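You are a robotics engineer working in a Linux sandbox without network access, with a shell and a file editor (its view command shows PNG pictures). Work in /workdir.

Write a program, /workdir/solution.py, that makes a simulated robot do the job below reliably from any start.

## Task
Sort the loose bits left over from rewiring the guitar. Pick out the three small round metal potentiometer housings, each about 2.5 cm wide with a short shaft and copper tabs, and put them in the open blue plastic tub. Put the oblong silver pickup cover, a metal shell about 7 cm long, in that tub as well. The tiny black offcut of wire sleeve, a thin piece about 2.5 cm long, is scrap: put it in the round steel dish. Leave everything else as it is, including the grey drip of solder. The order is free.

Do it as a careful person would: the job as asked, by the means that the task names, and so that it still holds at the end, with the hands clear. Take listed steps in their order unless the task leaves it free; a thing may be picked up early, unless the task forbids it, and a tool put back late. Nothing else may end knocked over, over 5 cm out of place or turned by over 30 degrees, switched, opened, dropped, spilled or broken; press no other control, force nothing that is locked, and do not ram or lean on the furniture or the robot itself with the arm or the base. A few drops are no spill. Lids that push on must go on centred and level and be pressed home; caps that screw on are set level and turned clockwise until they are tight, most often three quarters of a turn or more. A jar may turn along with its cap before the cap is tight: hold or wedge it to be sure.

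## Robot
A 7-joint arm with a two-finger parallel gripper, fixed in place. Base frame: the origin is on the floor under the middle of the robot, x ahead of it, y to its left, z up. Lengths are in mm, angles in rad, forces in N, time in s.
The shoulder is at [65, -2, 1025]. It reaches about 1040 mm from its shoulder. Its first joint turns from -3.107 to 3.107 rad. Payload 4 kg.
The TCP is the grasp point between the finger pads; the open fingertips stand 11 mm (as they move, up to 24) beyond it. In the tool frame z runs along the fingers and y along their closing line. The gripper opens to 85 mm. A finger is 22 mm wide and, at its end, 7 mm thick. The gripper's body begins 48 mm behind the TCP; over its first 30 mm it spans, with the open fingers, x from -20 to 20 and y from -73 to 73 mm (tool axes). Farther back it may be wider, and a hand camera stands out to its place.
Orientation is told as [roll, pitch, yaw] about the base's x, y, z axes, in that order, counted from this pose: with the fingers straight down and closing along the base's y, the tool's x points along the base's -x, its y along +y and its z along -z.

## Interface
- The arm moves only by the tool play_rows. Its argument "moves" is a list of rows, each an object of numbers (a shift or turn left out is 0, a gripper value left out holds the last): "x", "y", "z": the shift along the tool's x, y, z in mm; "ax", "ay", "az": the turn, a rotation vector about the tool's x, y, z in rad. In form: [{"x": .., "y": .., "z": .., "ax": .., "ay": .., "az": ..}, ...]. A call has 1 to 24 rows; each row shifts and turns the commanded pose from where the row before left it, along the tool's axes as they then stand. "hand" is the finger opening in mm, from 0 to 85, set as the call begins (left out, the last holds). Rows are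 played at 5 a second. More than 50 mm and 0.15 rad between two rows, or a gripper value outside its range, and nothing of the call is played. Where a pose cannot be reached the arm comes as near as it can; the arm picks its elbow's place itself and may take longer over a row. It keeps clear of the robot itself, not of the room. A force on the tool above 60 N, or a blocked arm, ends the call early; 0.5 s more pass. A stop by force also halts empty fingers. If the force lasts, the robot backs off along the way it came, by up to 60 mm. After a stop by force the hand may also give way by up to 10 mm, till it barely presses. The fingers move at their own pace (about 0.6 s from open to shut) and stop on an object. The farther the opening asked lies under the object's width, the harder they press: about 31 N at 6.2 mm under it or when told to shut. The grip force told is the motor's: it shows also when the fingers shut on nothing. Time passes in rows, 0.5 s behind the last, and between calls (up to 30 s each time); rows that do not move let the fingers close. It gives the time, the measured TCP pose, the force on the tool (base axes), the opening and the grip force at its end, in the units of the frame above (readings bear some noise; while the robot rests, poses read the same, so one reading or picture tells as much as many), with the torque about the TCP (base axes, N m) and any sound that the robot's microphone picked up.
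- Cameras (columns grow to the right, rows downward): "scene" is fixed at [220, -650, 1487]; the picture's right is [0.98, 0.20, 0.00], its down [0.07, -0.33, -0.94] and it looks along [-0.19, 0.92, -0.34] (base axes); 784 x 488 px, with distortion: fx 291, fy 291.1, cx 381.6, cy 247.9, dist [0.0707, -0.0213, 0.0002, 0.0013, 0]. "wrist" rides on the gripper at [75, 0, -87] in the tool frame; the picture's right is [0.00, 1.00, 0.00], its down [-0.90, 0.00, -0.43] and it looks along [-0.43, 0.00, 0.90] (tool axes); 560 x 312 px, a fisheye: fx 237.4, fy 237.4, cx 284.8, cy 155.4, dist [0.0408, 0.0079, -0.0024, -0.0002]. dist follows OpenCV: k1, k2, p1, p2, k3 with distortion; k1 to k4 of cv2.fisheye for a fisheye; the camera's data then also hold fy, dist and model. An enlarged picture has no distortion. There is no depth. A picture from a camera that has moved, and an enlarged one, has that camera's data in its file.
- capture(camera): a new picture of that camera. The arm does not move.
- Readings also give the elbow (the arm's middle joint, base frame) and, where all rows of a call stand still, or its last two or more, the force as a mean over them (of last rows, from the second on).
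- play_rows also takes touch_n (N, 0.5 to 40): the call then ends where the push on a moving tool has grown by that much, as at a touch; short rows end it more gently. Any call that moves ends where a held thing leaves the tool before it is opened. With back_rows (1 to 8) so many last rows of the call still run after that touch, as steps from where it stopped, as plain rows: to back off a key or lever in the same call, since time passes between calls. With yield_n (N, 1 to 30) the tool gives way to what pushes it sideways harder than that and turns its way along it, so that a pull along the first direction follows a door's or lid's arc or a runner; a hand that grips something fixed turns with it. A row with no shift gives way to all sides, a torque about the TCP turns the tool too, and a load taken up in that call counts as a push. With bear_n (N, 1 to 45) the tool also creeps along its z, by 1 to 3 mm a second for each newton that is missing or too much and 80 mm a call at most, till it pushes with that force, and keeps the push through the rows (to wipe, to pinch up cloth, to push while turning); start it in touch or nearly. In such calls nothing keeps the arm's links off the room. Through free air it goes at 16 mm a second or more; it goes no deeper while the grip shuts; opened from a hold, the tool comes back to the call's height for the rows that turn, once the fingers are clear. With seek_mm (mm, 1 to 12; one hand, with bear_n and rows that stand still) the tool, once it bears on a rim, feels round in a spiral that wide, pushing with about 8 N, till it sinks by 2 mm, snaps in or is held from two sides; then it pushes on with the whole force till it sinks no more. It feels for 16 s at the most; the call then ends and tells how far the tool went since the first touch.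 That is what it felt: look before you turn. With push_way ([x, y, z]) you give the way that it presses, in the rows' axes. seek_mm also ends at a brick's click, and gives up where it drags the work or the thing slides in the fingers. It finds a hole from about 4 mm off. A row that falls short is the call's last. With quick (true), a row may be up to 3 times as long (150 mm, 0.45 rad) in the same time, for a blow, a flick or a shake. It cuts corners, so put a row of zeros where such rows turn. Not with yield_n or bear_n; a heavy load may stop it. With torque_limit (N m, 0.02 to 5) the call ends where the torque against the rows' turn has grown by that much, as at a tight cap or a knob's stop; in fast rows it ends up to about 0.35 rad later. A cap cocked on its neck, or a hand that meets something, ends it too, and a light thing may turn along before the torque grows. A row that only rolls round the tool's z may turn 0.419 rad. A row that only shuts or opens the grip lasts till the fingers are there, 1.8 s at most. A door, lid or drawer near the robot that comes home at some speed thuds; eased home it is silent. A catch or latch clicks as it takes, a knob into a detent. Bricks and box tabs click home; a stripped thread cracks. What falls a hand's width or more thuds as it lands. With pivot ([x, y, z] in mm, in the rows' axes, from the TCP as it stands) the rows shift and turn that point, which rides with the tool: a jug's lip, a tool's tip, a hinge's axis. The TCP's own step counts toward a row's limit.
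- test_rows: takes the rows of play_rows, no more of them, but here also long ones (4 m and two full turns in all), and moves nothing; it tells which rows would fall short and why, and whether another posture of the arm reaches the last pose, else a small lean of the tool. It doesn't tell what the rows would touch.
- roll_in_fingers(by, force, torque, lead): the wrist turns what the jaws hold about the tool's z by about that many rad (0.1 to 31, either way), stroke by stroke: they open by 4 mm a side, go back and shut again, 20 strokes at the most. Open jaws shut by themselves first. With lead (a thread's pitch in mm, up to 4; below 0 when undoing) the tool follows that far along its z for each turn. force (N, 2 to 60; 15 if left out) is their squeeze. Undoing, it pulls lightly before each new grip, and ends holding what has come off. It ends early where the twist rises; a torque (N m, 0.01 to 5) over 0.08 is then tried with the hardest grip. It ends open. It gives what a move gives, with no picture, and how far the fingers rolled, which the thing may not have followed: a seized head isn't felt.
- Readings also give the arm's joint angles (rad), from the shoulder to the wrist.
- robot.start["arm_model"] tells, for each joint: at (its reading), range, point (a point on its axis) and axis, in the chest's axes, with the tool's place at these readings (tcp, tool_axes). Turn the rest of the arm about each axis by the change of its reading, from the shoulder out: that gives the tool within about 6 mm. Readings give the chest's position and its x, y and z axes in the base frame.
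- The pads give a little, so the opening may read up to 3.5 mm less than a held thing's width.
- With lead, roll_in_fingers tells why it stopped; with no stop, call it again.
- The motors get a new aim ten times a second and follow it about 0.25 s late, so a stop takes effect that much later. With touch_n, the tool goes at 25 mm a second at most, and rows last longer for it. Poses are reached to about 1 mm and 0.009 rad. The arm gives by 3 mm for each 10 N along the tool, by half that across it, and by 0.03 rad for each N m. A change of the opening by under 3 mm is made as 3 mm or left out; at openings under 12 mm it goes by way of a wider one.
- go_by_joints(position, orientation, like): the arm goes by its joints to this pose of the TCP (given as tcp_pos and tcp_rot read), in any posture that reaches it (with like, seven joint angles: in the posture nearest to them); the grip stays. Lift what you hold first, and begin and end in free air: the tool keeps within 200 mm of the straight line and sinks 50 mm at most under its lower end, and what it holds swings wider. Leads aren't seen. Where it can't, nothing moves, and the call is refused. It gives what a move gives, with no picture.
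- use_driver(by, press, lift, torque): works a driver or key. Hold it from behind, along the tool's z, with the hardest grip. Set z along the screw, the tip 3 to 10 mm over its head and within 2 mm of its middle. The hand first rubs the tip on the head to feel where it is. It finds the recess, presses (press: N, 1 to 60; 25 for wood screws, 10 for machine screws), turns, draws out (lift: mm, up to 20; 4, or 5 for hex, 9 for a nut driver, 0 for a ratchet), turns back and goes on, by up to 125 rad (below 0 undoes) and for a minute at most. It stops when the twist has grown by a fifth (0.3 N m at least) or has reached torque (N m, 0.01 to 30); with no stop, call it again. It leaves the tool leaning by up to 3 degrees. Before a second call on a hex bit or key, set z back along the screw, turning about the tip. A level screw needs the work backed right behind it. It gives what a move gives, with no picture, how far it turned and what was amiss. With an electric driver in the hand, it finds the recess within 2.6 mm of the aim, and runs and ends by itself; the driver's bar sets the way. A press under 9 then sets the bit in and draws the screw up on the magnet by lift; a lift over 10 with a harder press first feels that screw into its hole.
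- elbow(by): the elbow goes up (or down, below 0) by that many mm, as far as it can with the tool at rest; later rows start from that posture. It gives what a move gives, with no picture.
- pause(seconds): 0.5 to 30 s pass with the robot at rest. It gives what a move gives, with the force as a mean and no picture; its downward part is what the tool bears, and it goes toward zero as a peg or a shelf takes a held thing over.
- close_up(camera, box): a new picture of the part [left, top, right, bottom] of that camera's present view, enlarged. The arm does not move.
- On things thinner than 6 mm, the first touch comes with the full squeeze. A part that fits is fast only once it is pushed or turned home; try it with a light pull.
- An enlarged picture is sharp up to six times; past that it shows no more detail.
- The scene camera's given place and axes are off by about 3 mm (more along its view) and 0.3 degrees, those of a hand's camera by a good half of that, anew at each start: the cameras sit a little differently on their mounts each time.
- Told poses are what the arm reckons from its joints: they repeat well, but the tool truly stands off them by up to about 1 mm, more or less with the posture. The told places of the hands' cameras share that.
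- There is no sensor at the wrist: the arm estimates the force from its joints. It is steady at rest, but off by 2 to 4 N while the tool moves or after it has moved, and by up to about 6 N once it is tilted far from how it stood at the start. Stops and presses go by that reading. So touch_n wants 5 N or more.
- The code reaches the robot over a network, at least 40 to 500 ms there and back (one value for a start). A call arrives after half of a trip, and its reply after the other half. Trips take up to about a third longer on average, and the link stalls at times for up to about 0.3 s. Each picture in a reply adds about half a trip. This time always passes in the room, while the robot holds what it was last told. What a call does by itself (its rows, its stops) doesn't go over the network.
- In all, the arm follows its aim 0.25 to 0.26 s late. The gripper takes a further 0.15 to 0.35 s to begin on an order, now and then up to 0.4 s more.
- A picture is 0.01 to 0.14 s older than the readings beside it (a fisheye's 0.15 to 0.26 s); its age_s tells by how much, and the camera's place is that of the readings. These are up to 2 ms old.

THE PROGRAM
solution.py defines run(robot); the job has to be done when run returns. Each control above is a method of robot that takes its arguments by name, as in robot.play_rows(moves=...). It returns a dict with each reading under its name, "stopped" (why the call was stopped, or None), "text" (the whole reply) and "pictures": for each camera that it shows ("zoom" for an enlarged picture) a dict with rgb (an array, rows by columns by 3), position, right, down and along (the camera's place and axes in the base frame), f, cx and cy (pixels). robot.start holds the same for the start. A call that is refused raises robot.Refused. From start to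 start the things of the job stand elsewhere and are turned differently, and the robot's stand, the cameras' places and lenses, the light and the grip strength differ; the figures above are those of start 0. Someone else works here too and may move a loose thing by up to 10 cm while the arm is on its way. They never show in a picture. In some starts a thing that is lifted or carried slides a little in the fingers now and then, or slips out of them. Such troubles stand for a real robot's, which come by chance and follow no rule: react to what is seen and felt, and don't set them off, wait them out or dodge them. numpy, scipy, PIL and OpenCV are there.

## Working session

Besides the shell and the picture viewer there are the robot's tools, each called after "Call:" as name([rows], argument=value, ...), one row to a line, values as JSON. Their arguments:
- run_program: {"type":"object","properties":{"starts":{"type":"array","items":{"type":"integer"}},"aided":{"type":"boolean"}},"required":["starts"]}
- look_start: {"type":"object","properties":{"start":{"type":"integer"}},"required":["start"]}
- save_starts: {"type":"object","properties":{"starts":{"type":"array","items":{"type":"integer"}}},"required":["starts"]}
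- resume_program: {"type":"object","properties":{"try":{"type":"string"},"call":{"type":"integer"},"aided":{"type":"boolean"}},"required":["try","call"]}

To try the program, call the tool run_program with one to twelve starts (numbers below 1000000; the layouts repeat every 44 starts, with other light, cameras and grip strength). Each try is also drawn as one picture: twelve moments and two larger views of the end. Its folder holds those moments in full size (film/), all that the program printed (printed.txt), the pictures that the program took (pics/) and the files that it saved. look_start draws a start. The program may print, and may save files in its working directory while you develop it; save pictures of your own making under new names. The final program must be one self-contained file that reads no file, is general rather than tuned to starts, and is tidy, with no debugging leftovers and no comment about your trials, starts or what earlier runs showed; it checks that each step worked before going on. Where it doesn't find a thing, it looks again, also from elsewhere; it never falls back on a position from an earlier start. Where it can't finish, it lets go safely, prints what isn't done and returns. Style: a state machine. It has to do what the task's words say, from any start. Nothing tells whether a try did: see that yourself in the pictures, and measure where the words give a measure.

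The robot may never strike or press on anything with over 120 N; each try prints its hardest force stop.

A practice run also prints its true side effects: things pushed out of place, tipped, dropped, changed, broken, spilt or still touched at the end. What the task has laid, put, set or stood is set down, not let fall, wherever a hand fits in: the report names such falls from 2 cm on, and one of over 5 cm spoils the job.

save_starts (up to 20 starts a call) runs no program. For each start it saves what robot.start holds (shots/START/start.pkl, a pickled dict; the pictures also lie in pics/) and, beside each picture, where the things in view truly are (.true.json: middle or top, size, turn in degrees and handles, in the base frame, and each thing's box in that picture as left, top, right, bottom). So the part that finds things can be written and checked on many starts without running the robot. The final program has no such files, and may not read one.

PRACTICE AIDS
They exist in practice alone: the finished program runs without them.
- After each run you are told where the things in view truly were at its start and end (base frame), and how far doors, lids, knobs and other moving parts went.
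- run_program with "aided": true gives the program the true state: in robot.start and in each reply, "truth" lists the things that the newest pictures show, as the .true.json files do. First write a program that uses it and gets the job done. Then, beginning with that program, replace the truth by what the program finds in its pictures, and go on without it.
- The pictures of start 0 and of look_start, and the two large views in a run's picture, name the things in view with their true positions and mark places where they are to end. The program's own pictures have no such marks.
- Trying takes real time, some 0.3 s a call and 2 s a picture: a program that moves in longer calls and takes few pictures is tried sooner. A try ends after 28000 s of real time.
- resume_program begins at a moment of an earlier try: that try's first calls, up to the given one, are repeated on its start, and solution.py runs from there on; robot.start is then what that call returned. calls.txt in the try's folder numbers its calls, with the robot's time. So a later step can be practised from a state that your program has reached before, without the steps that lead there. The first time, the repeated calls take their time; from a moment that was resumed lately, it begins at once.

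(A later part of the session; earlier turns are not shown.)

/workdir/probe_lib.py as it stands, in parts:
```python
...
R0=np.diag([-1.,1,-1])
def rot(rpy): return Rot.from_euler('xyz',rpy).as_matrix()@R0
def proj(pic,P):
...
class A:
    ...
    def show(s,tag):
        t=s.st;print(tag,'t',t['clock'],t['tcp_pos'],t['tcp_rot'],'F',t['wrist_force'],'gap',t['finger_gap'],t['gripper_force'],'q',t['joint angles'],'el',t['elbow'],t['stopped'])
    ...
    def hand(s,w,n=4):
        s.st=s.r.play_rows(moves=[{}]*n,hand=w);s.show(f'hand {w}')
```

```bash
cd /workdir; cat > hand.py <<'E'
from probe_lib import *
out=pickle.load(open('runs/004_start2/hand.pkl','rb'))
ims=[]
for tag,z,p,r,g in out:
    R=rot(r);p=np.array(p);print(tag,p,r,g)
    front=tag.startswith('f')
    big=tag in('front85','side')
    if not big and tag not in ('f45','f30','f0','s0'): continue
    s=2.0 if big else 4.0
    zs=np.arange(-340,40,1/s) if big else np.arange(-65,30,1/s)
    ys=np.arange(-140,140,1/s) if big else np.arange(-70,70,1/s)
    Y,Z=np.meshgrid(ys,zs)
    P=p+Y[...,None]*R[:,1 if front else 0]+Z[...,None]*R[:,2]
    uv=proj(z,P).astype(np.float32)
    im=cv2.remap(z['rgb'][...,::-1].copy(),uv[...,0],uv[...,1],cv2.INTER_LINEAR)
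    im=(255*(im/255.)**0.6).astype(np.uint8)
    st=40 if big else 10
    for y in range(-120,121,st):
        X=int((y-ys[0])*s);cv2.line(im,(X,0),(X,999),(0,200,0),1);cv2.putText(im,str(y),(X,12),0,0.35,(0,0,255),1)
    for y in range(-320,41,st):
        X=int((y-zs[0])*s);cv2.line(im,(0,X),(999,X),(0,200,0),1);cv2.putText(im,str(y),(0,X),0,0.4,(0,0,255),1)
    ims.append((tag,im))
d=dict(ims)
cv2.imwrite('m1.png',np.hstack([d['front85'],d['side'],np.vstack([d['f45'],d['f30']])]))
cv2.imwrite('m2.png',np.hstack([d['f0'],d['s0']]))
E
python3 hand.py
```

```text
front85 [ 308.7 -182.9 1280.5] [0.003, 0.0, -1.944] 85.3
f85 [ 308.7 -182.9 1280.5] [0.003, 0.0, -1.944] 85.3
f45 [ 308.6 -182.9 1280.5] [0.003, -0.002, -1.944] 45.2
f30 [ 308.6 -182.9 1280.5] [0.003, -0.002, -1.944] 30.4
f12 [ 308.6 -182.9 1280.5] [0.003, -0.002, -1.944] 12.5
f0 [ 308.6 -182.9 1280.5] [0.003, -0.002, -1.944] 0.0
side [ 305.  -190.2 1281.6] [0.009, 0.006, -2.667] 0.0
s0 [ 305.  -190.2 1281.6] [0.009, 0.006, -2.667] 0.0
```

View /workdir/m1.png

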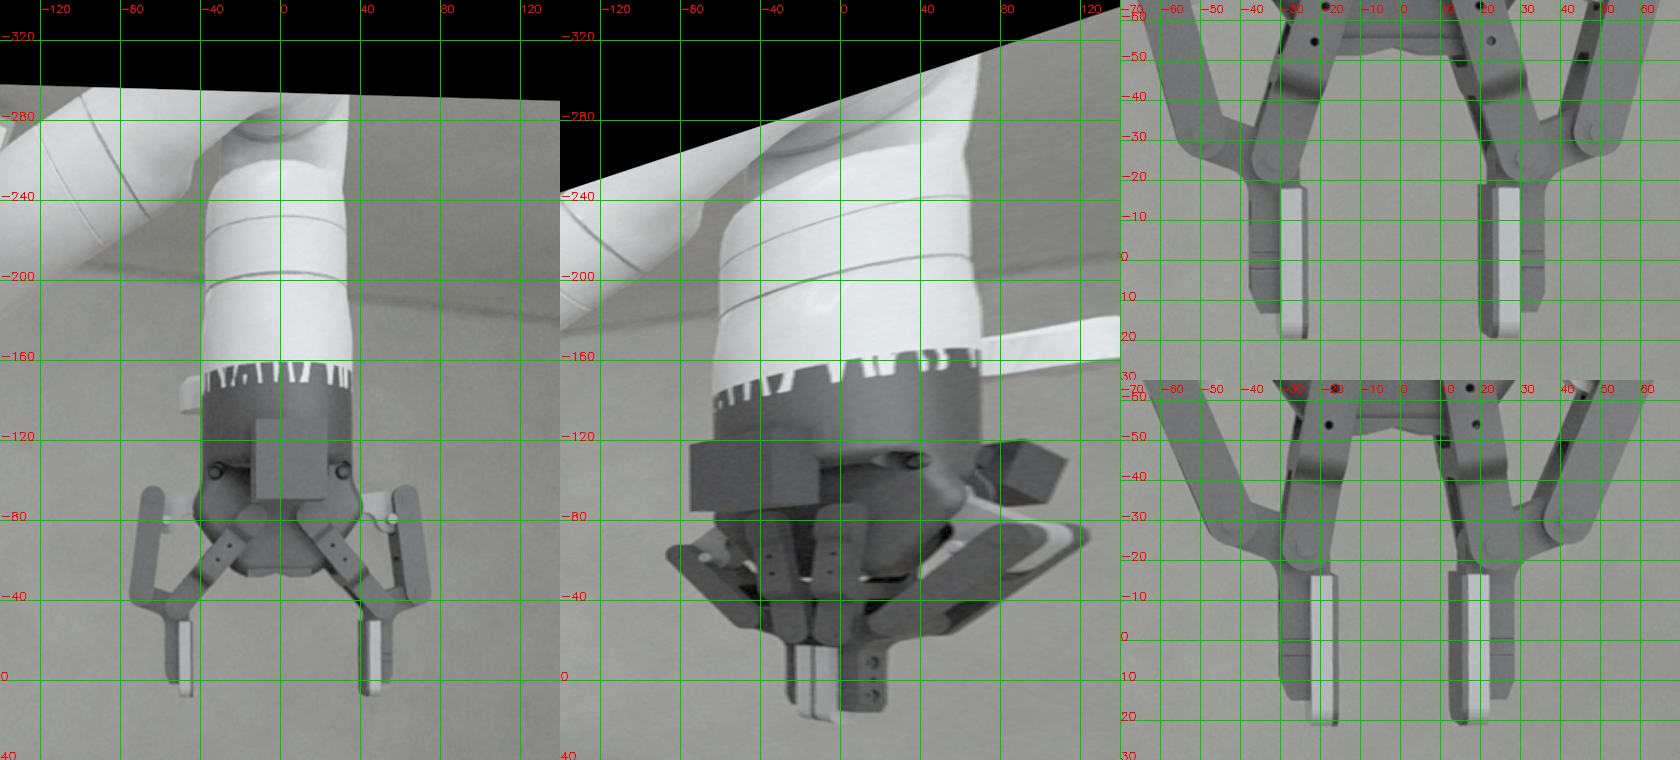

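```bash
cd /workdir; cat >> probe_lib.py <<'E'
def orient(yaw,lean):
    return Rot.from_rotvec([lean[1],-lean[0],0]).as_matrix()@Rot.from_euler('z',yaw).as_matrix()@R0
def split(R,near):
    z=R[:,2];h=np.hypot(z[0],z[1]);lean=z[:2]*(np.arctan2(h,-z[2])/h if h>1e-9 else 1)
    M=Rot.from_rotvec([lean[1],-lean[0],0]).as_matrix().T@R@R0
    yaw=np.arctan2(M[1,0],M[0,0]);return near+(yaw-near+np.pi)%(2*np.pi)-np.pi,lean
class B(A):
    yaw=0
    def move(s,p,yaw,lean=(0,0),step=45,quiet=False,**kw):
        p0=np.array(s.st['tcp_pos']);R=rot(s.st['tcp_rot']);y0,l0=split(R,s.yaw);p=np.array(p,float);lean=np.array(lean,float)
        n=int(max(1,np.ceil(np.linalg.norm(p-p0)/step),np.ceil((abs(yaw-y0)+np.linalg.norm(lean-l0))/0.14)))
        rows=[]
        for i in range(1,n+1):
            R2=orient(y0+(yaw-y0)*i/n,l0+(lean-l0)*i/n)
            rows.append(dict(zip(['x','y','z','ax','ay','az'],map(float,[*(R.T@(p-p0)/n),*Rot.from_matrix(R.T@R2).as_rotvec()]))));R=R2
        for i in range(0,n,24):
            s.st=s.r.play_rows(moves=rows[i:i+24],**kw)
            if s.st['stopped']: break
        s.yaw=yaw
        if not quiet or s.st['stopped'] or np.linalg.norm(p-s.st['tcp_pos'])>4: s.show(f'move {np.round(p,1)} {yaw:.2f} {np.round(lean,2)}')
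E
cat probe_lib.py > solution.py; cat >> solution.py <<'E'
def run(robot):
    a=B(robot);sc=robot.start['pictures']['scene'];out=[]
    p=np.array(robot.start['tcp_pos']);S=np.array([60,0]);az=np.arctan2(p[1],p[0]-60)
    if az>0.7:
        for b in (az,(az+0.3)/2,0.3):
            a.move([60+190*np.cos(b),190*np.sin(b),1100],min(0,b-0.8),quiet=True)
    a.move([420,100,1100],-0.8,quiet=True)
    t=0.445
    R=orient(-np.pi,[t,0]);rpy=Rot.from_matrix(R@R0).as_euler('xyz')
    a.st=robot.go_by_joints(position=[450,100,1060],orientation=[float(v) for v in rpy],like=[-0.6,0.6,-1.3,1.9,0.7,1.0,-0.9]);a.yaw=-np.pi
    a.show('joints')
    truth={}
    for x,y in [(450,100),(620,50),(780,100),(740,280),(580,280),(430,400)]:
        az=np.arctan2(y,x-60)
        a.move([x,y,1060],az-np.pi,[t*np.cos(az),t*np.sin(az)],quiet=(x<400))
        r=robot.capture(camera='wrist');out.append(r['pictures']['wrist'])
        for th in r['truth']: truth[(th['name'],tuple(th['centre']))]=th
        r=robot.close_up(camera='wrist',box=[160,0,410,250]);out.append(r['pictures']['zoom'])
        for th in r['truth']: truth[(th['name'],tuple(th['centre']))]=th
    pickle.dump((out,list(truth.values())),open('survey.pkl','wb'))
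    if np.allclose(sc['position'],[50,-650,1327]) and sc['along'][2]>-0.2:
        out=[]
        def shot(c,h,tag):
            u,v=proj(sc,np.array(a.st['tcp_pos'])+[0,0,c])
            z=robot.close_up(camera='scene',box=[int(u-h*1.6),int(v-h),int(u+h*1.6),int(v+h)])['pictures']['zoom']
            out.append((tag,z,a.st['tcp_pos'],a.st['tcp_rot'],a.st['finger_gap']))
        P=[330,-150,1170];az=np.arctan2(500,280)
        a.move([450,100,1100],-3)
        a.move(P,az-1.5*np.pi,hand=30)
        shot(150,120,'side');shot(30,50,'s0')
        a.move(P,az-2*np.pi)
        shot(150,120,'front85')
        pickle.dump(out,open('hand.pkl','wb'))
E
```

```text
(no output)
```

Call:
run_program(starts=[2,0], aided=true)

```text
start 2: the program ran to its end; ended at 28 s after 26 calls; force stops 0; side effects: none; picture: runs/005_start2/film.png
truly, at the start (base frame, mm): spare pot middle [662.0, 240.0, 770.0], turned 87.0 degrees; parts tub middle [330.0, 620.0, 782.0], turned -90.0 degrees; spare pot middle [468.0, 299.0, 770.0], turned 68.0 degrees; spare pot middle [687.0, 130.0, 770.0], turned -116.0 degrees; pickup cover middle [729.0, 241.0, 767.0], turned 7.0 degrees; steel parts dish middle [350.0, 350.0, 781.0], turned 180.0 degrees; dry tip sponge middle [464.0, 111.0, 811.0], turned 169.0 degrees; soldering iron switch middle [442.0, -3.0, 846.0], slid to 0.0 (shut 0.0, open 8.0); soldering iron middle [447.0, 22.0, 835.0], turned -11.0 degrees; extension socket middle [368.0, 165.0, 783.0], turned -10.0 degrees; soldering iron plug middle [360.0, 120.0, 783.0], turned -10.0 degrees; soldering stand middle [449.0, 36.0, 804.0], turned 169.0 degrees; soldering iron cord middle [497.0, 48.0, 767.0]; marker pen cap middle [284.0, 19.0, 767.0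], turned -172.0 degrees; marker pen middle [290.0, -27.0, 766.0], turned -172.0 degrees; angled jack plug middle [443.0, 476.0, 766.0], turned 85.0 degrees
truly, at the end (base frame, mm): spare pot middle [662.0, 240.0, 770.0], turned 87.0 degrees; parts tub middle [330.0, 620.0, 782.0], turned -90.0 degrees; spare pot middle [468.0, 299.0, 770.0], turned 68.0 degrees; spare pot middle [687.0, 130.0, 770.0], turned -116.0 degrees; pickup cover middle [729.0, 241.0, 767.0], turned 7.0 degrees; steel parts dish middle [350.0, 350.0, 781.0], turned 180.0 degrees; soldering iron middle [447.0, 22.0, 835.0], turned -11.0 degrees; marker pen middle [290.0, -27.0, 766.0], turned -172.0 degrees; marker pen cap middle [284.0, 19.0, 767.0], turned -172.0 degrees; soldering stand middle [449.0, 36.0, 804.0], turned 169.0 degrees
truly, parts that move: soldering iron switch slides from 0 (shut) to 8 (open) mm: 0 at the start, 0 to 0 on the way, 0 at the end; drill chuck turns from 0 (shut) to 360 (open) degrees: 0 at the start, 0 to 0 on the way, 0 at the end; drill clutch ring turns from 0 (shut) to 180 (open) degrees: 0 at the start, 0 to 0 on the way, 0 at the end; drill trigger slides from 0 (shut) to 7 (open) mm: -0 at the start, -0 to -0 on the way, -0 at the end; drill battery release latch turns from 0 (shut) to 12 (open) degrees: -0 at the start, -0 to -0 on the way, -0 at the end; drill direction switch slides from -4 (shut) to 4 (open) mm: -4 at the start, -4 to -4 on the way, -4 at the end
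joints t 9.3 [450.2, 100.3, 1060.5] [0.001, 0.445, -3.136] F [0.1, 1.0, 0.3] gap 85.3 0.0 q [-0.267, -0.04, -0.6, 1.944, 0.168, 0.815, -0.424] el [39.0, -0.9, 1445.2] None
move [ 450.  100. 1060.] -2.89 [0.43 0.11] t 10.5 [449.9, 99.4, 1059.5] [0.004, 0.447, -2.892] F [0.2, 1.3, 0.1] gap 85.3 0.1 q [-0.283, -0.059, -0.494, 1.967, -0.054, 0.78, 0.061] el [31.0, 1.9, 1445.0] None
move [ 620.   50. 1060.] -3.05 [0.44 0.04] t 12.8 [619.9, 49.9, 1059.8] [-0.002, 0.445, -3.053] F [0.1, 1.6, 0.7] gap 85.3 0.0 q [-0.255, 0.347, -0.476, 1.532, 0.244, 0.864, -0.188] el [194.0, -41.0, 1422.2] None
move [ 780.  100. 1060.] -3.00 [0.44 0.06] t 14.6 [780.5, 100.2, 1058.9] [-0.003, 0.44, -3.009] F [0.5, 2.0, 0.5] gap 85.3 0.1 q [-0.014, 0.764, -0.401, 0.824, 0.337, 1.159, -0.155] el [349.0, -9.9, 1330.0] None
move [ 740.  280. 1060.] -2.75 [0.41 0.17] t 16.4 [738.7, 278.9, 1060.5] [0.009, 0.447, -2.747] F [-1.1, 0.3, 0.6] gap 85.3 0.0 q [0.23, 0.787, -0.452, 0.789, 0.394, 1.176, -0.168] el [349.9, 62.0, 1324.0] None
move [ 580.  280. 1060.] -2.65 [0.39 0.21] t 18.8 [581.5, 280.8, 1060.1] [-0.009, 0.45, -2.651] F [-0.6, 0.4, -0.9] gap 85.3 0.1 q [0.117, 0.431, -0.565, 1.435, 0.333, 0.901, -0.246] el [232.1, 14.0, 1408.9] None
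move [ 430.  400. 1060.] -2.32 [0.3  0.33] t 20.6 [429.1, 399.6, 1060.6] [0.0, 0.442, -2.32] F [0.3, 1.4, 1.3] gap 85.3 0.0 q [0.333, 0.339, -0.674, 1.58, 0.339, 0.871, -0.276] el [190.9, 38.0, 1422.9] None
move [ 450.  100. 1100.] -3.00 [0. 0.] t 23.1 [451.1, 99.7, 1100.3] [-0.007, -0.002, -3.003] F [0.7, 0.9, -0.4] gap 85.3 0.1 q [-0.133, 0.253, -0.497, 1.422, 0.113, 1.496, -0.223] el [160.9, -20.0, 1433.1] None
move [ 330. -150. 1170.] -3.65 [0. 0.] t 25.1 [331.1, -150.2, 1170.8] [-0.003, 0.002, 2.636] F [1.7, 0.6, -0.4] gap 30.4 0.0 q [-0.602, -0.005, -0.089, 1.466, -0.003, 1.679, 0.007] el [55.0, -3.1, 1446.2] None
move [ 330. -150. 1170.] -5.22 [0. 0.] t 28.3 [330.5, -149.8, 1169.6] [-0.004, 0.005, 1.059] F [-0.9, 1.3, 0.1] gap 30.4 0.2 q [-0.581, -0.009, -0.075, 1.471, 0.005, 1.674, -1.574] el [53.9, -1.9, 1446.2] None

start 0: the program ran to its end; ended at 33 s after 23 calls; force stops 0; side effects: none; picture: runs/005_start0/film.png
truly, at the start (base frame, mm): spare pot middle [731.0, 254.0, 770.0], turned -8.0 degrees; parts tub middle [380.0, 520.0, 782.0], turned -90.0 degrees; spare pot middle [687.0, 198.0, 770.0], turned 111.0 degrees; spare pot middle [647.0, 270.0, 770.0], turned -25.0 degrees; pickup cover middle [790.0, 205.0, 767.0], turned 52.0 degrees; steel parts dish middle [400.0, 250.0, 781.0], turned 180.0 degrees; fourth string tuning peg middle [336.0, 671.0, 810.0], turned to 0.0 degrees (shut 0.0, open 360.0); fifth string tuning peg middle [376.0, 671.0, 808.0], turned to 0.0 degrees (shut 0.0, open 360.0); angled jack plug middle [493.0, 376.0, 766.0], turned 85.0 degrees; sixth string tuning peg middle [416.0, 672.0, 807.0], turned to 0.0 degrees (shut 0.0, open 360.0); small pick bag middle [553.0, 478.0, 769.0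], turned 175.0 degrees; third string tuning peg middle [332.0, 772.0, 810.0], turned to -0.0 degrees (shut 0.0, open 360.0)
truly, at the end (base frame, mm): spare pot middle [731.0, 254.0, 770.0], turned -8.0 degrees; parts tub middle [380.0, 520.0, 782.0], turned -90.0 degrees; spare pot middle [687.0, 198.0, 770.0], turned 111.0 degrees; spare pot middle [647.0, 270.0, 770.0], turned -25.0 degrees; pickup cover middle [790.0, 205.0, 767.0], turned 52.0 degrees; steel parts dish middle [400.0, 250.0, 781.0], turned 180.0 degrees; angled jack plug middle [493.0, 376.0, 766.0], turned 85.0 degrees; small pick bag middle [553.0, 478.0, 769.0], turned 175.0 degrees; guitar lead middle [597.0, 483.0, 764.0]; sixth string tuning peg middle [416.0, 672.0, 807.0], turned to 0.0 degrees (shut 0.0, open 360.0); fifth string tuning peg middle [376.0, 671.0, 808.0], turned to 0.0 degrees (shut 0.0, open 360.0); fourth string tuning peg middle [336.0, 671.0, 810.0], turned to 0.0 degrees (shut 0.0, open 360.0); straight jack plug middle [616.0, 596.0, 765.0], turned 16.0 degrees; drill clutch ring middle [818.0, 349.0, 958.0], turned to 0.0 degrees (shut 0.0, open 180.0); drill chuck middle [818.0, 317.0, 958.0], turned to 0.0 degrees (shut 0.0, open 360.0); drill direction switch middle [821.0, 403.0, 928.0], slid to -4.0 (shut -4.0, open 4.0)
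truly, parts that move: fourth string tuning peg turns from 0 (shut) to 360 (open) degrees: 0 at the start, 0 to 0 on the way, 0 at the end; fifth string tuning peg turns from 0 (shut) to 360 (open) degrees: 0 at the start, 0 to 0 on the way, 0 at the end; sixth string tuning peg turns from 0 (shut) to 360 (open) degrees: 0 at the start, 0 to 0 on the way, 0 at the end; third string tuning peg turns from 0 (shut) to 360 (open) degrees: -0 at the start, -0 to -0 on the way, -0 at the end; drill chuck turns from 0 (shut) to 360 (open) degrees: 0 at the start, 0 to 0 on the way, 0 at the end; soldering iron switch slides from 0 (shut) to 8 (open) mm: 0 at the start, 0 to 0 on the way, 0 at the end; drill clutch ring turns from 0 (shut) to 180 (open) degrees: 0 at the start, 0 to 0 on the way, 0 at the end; drill trigger slides from 0 (shut) to 7 (open) mm: -0 at the start, -0 to -0 on the way, -0 at the end
joints t 17.3 [449.8, 99.7, 1060.4] [0.003, 0.443, 3.141] F [0.6, -0.2, 0.9] gap 85.3 0.0 q [-1.171, 0.218, -1.735, 1.934, 0.557, 0.918, -0.798] el [81.1, -83.1, 1437.1] None
move [ 450.  100. 1060.] -2.89 [0.43 0.11] t 18.6 [450.4, 99.6, 1059.8] [0.0, 0.449, -2.889] F [0.3, -0.7, 1.4] gap 85.3 0.0 q [-1.204, 0.379, -1.829, 1.953, 0.641, 0.923, -0.611] el [101.1, -144.9, 1417.9] None
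move [ 620.   50. 1060.] -3.05 [0.44 0.04] t 20.9 [619.8, 51.4, 1059.2] [-0.009, 0.44, -3.056] F [1.0, 0.3, 0.6] gap 85.3 0.1 q [-0.656, 0.604, -1.267, 1.513, 0.824, 1.073, -0.618] el [239.0, -151.0, 1374.0] None
move [ 780.  100. 1060.] -3.00 [0.44 0.06] t 23.4 [779.8, 99.7, 1060.1] [0.005, 0.447, -2.998] F [0.2, 0.5, 1.0] gap 85.3 0.0 q [-0.201, 0.904, -1.075, 0.826, 0.941, 1.302, -0.38] el [379.0, -74.0, 1288.9] None
move [ 740.  280. 1060.] -2.75 [0.41 0.17] t 26.6 [740.8, 279.0, 1060.0] [0.004, 0.44, -2.754] F [0.3, 0.6, 1.5] gap 85.3 0.1 q [0.077, 0.937, -1.101, 0.756, 0.979, 1.342, -0.365] el [394.9, 16.9, 1278.9] None
move [ 580.  280. 1060.] -2.65 [0.39 0.21] t 29.6 [580.7, 280.8, 1059.5] [0.002, 0.446, -2.648] F [0.8, -0.2, 0.2] gap 85.3 0.1 q [-0.185, 0.67, -1.255, 1.422, 0.89, 1.122, -0.621] el [310.1, -57.1, 1358.1] None
move [ 430.  400. 1060.] -2.32 [0.3  0.33] t 32.1 [429.1, 399.7, 1060.0] [0.005, 0.45, -2.31] F [0.9, -0.8, 0.7] gap 85.3 0.1 q [0.01, 0.6, -1.358, 1.581, 0.869, 1.077, -0.668] el [292.9, -7.9, 1376.2] None
```

```bash
cd /workdir; sed -i "s#runs/004_start2#runs/005_start2#; s#^d=dict(ims)#d=dict(ims);cv2.imwrite('m1.png',np.hstack([d['front85'],d['side'],np.vstack([d['s0'],d['s0']*0])]));raise SystemExit#" hand.py; python3 hand.py; python3 -c "
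import pickle,cv2,numpy as np
o,t=pickle.load(open('runs/005_start0/survey.pkl','rb'))
w=[p['rgb'][...,::-1] for p in o[::2]];z=[p['rgb'][...,::-1] for p in o[1::2]]
print(o[1]['f'],o[1]['cx'],o[1]['cy'])
cv2.imwrite('m2.png',np.vstack([np.hstack(w[:3]),np.hstack(w[3:]),np.hstack([z[1],z[2],z[3]])]))
"
```

```text
side [ 331.1 -150.2 1170.8] [-0.003, 0.002, 2.636] 30.4
s0 [ 331.1 -150.2 1170.8] [-0.003, 0.002, 2.636] 30.4
front85 [ 330.5 -149.8 1169.6] [-0.004, 0.005, 1.059] 30.4
420.5 279.3 357.9
```

View /workdir/m1.png

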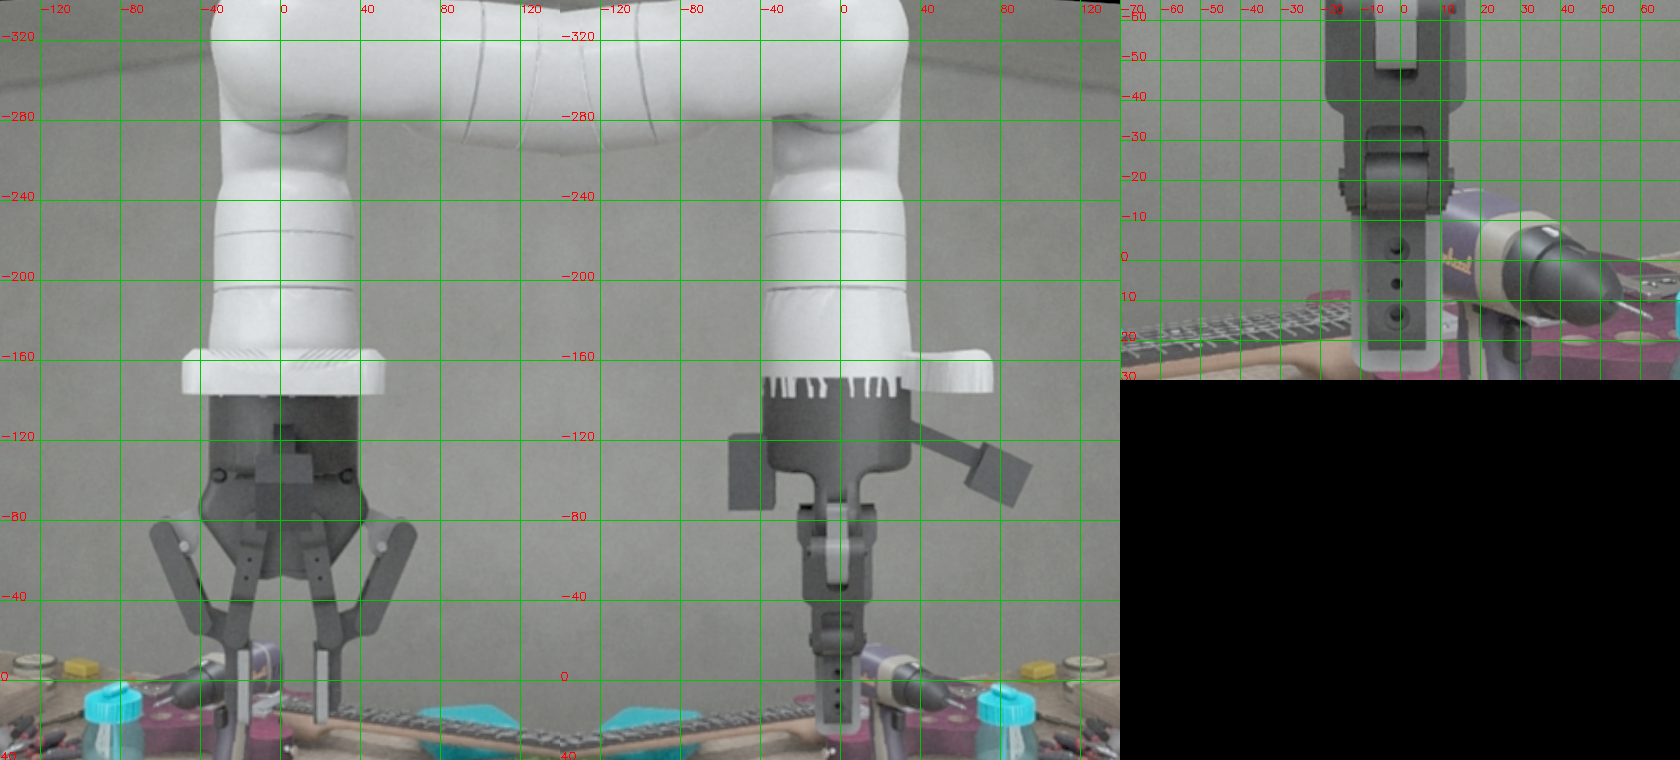

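View /workdir/m2.png

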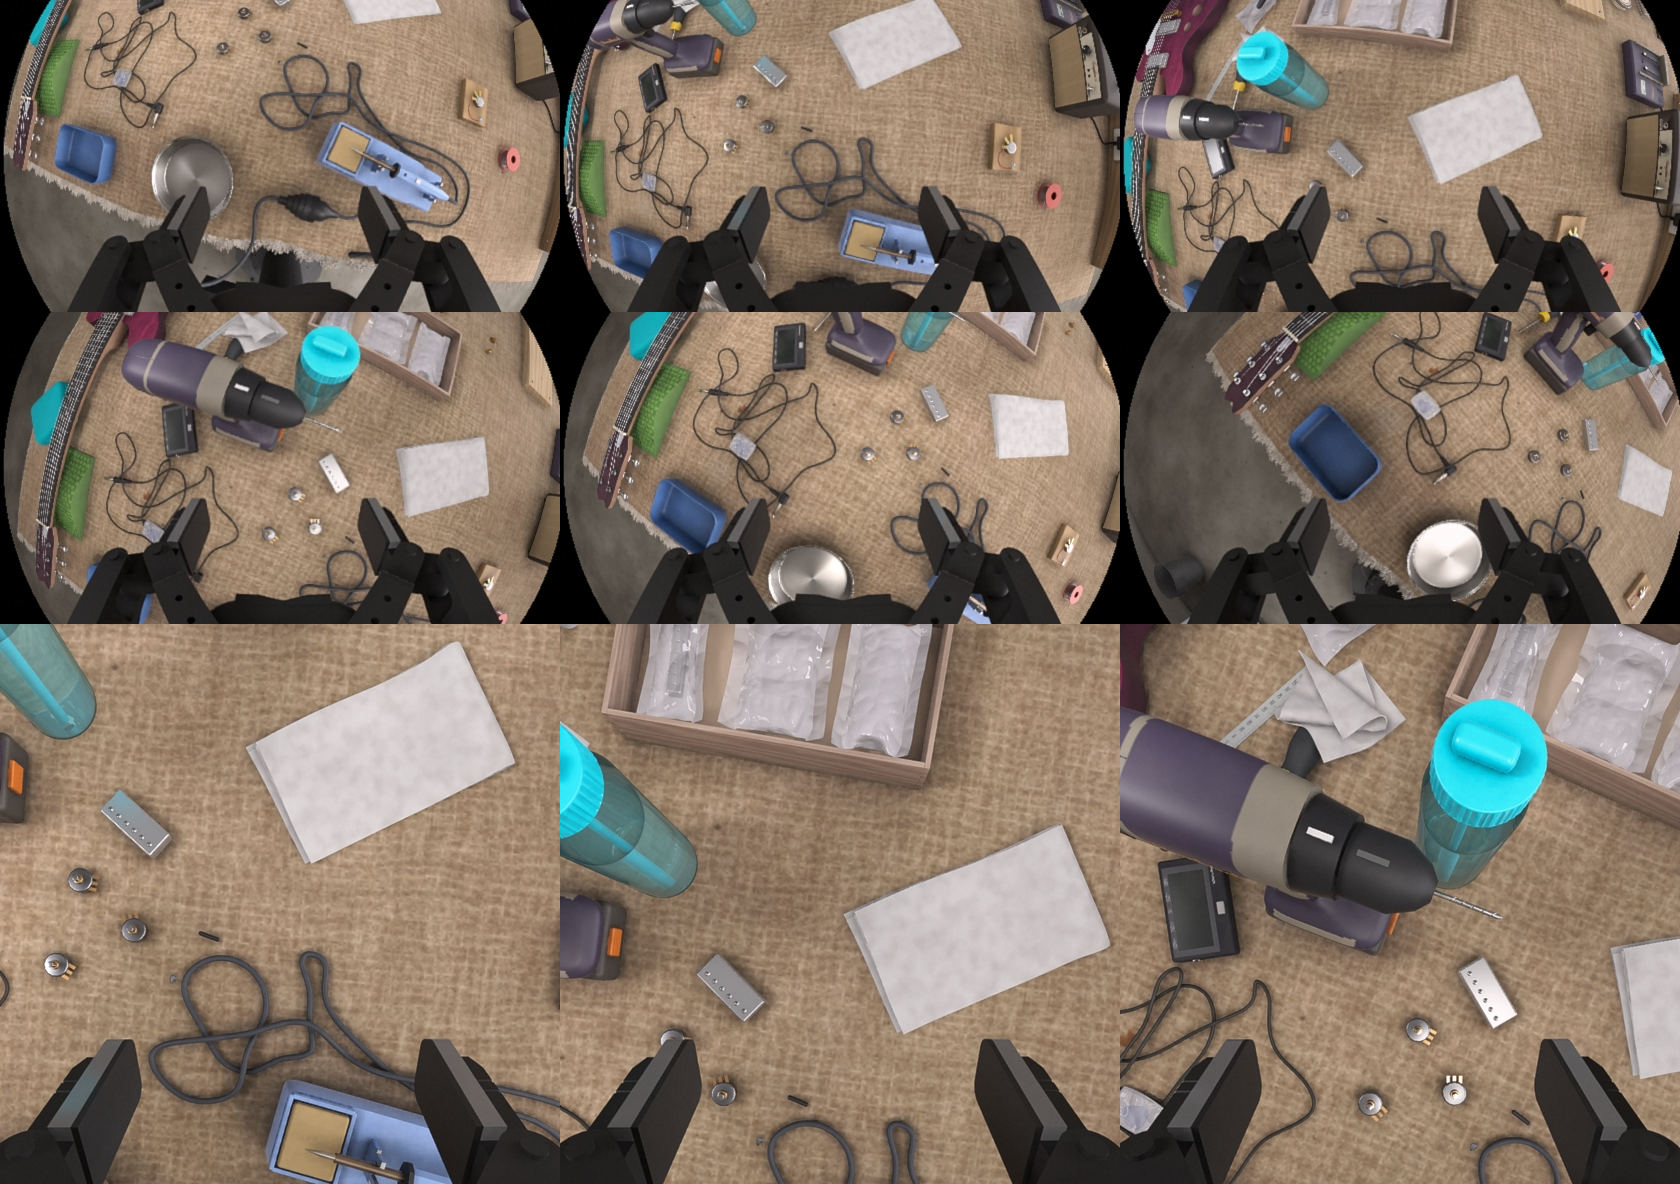

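```bash
cd /workdir; cat probe_lib.py > solution.py; cat >> solution.py <<'E'
def run(robot):
    a=B(robot);out=[];tops=[]
    p=np.array(robot.start['tcp_pos']);az=np.arctan2(p[1],p[0]-60)
    if az>0.7:
        for b in (az,(az+0.3)/2,0.3):
            a.move([60+190*np.cos(b),190*np.sin(b),1100],min(0,b-0.8),quiet=True)
    a.move([420,100,1100],-0.8,quiet=True)
    t=0.445
    truth={}
    for x,y in [(440,110),(620,30),(780,100),(740,280),(560,270),(400,380)]:
        az=np.arctan2(y,x-60)
        a.move([x,y,1060],az-np.pi,[t*np.cos(az),t*np.sin(az)],quiet=True)
        r=robot.capture(camera='wrist');out.append(r['pictures']['wrist'])
        for th in r['truth']: truth[(th['name'],tuple(th['centre']))]=th
        r=robot.close_up(camera='wrist',box=[160,0,410,250]);out.append(r['pictures']['zoom'])
        for th in r['truth']: truth[(th['name'],tuple(th['centre']))]=th
    for th in list(truth.values()):
        if th['name'] in ('spare pot','pickup cover','sleeve offcut'):
            x,y,_=th['centre'];az=np.arctan2(y,x-60);r=min(720,np.hypot(x-60,y)-80)
            a.move([60+r*np.cos(az),r*np.sin(az),1060],az-np.pi,[t*np.cos(az),t*np.sin(az)],quiet=True)
            c=dict(out[0]);R=rot(a.st['tcp_rot']);c['position']=a.st['tcp_pos']+R@[75,0,-87];c['right']=R[:,1];c['down']=R@[-.903,0,-.43];c['along']=R@[-.43,0,.903]
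            u,v=proj(c,th['centre'])
            r=robot.close_up(camera='wrist',box=[int(u-60),max(0,int(v-60)),int(u+60),int(v+60)]);tops.append((r['pictures']['zoom'],r['truth']))
    pickle.dump((out,list(truth.values()),tops),open('survey.pkl','wb'))
E
```

```text
(no output)
```

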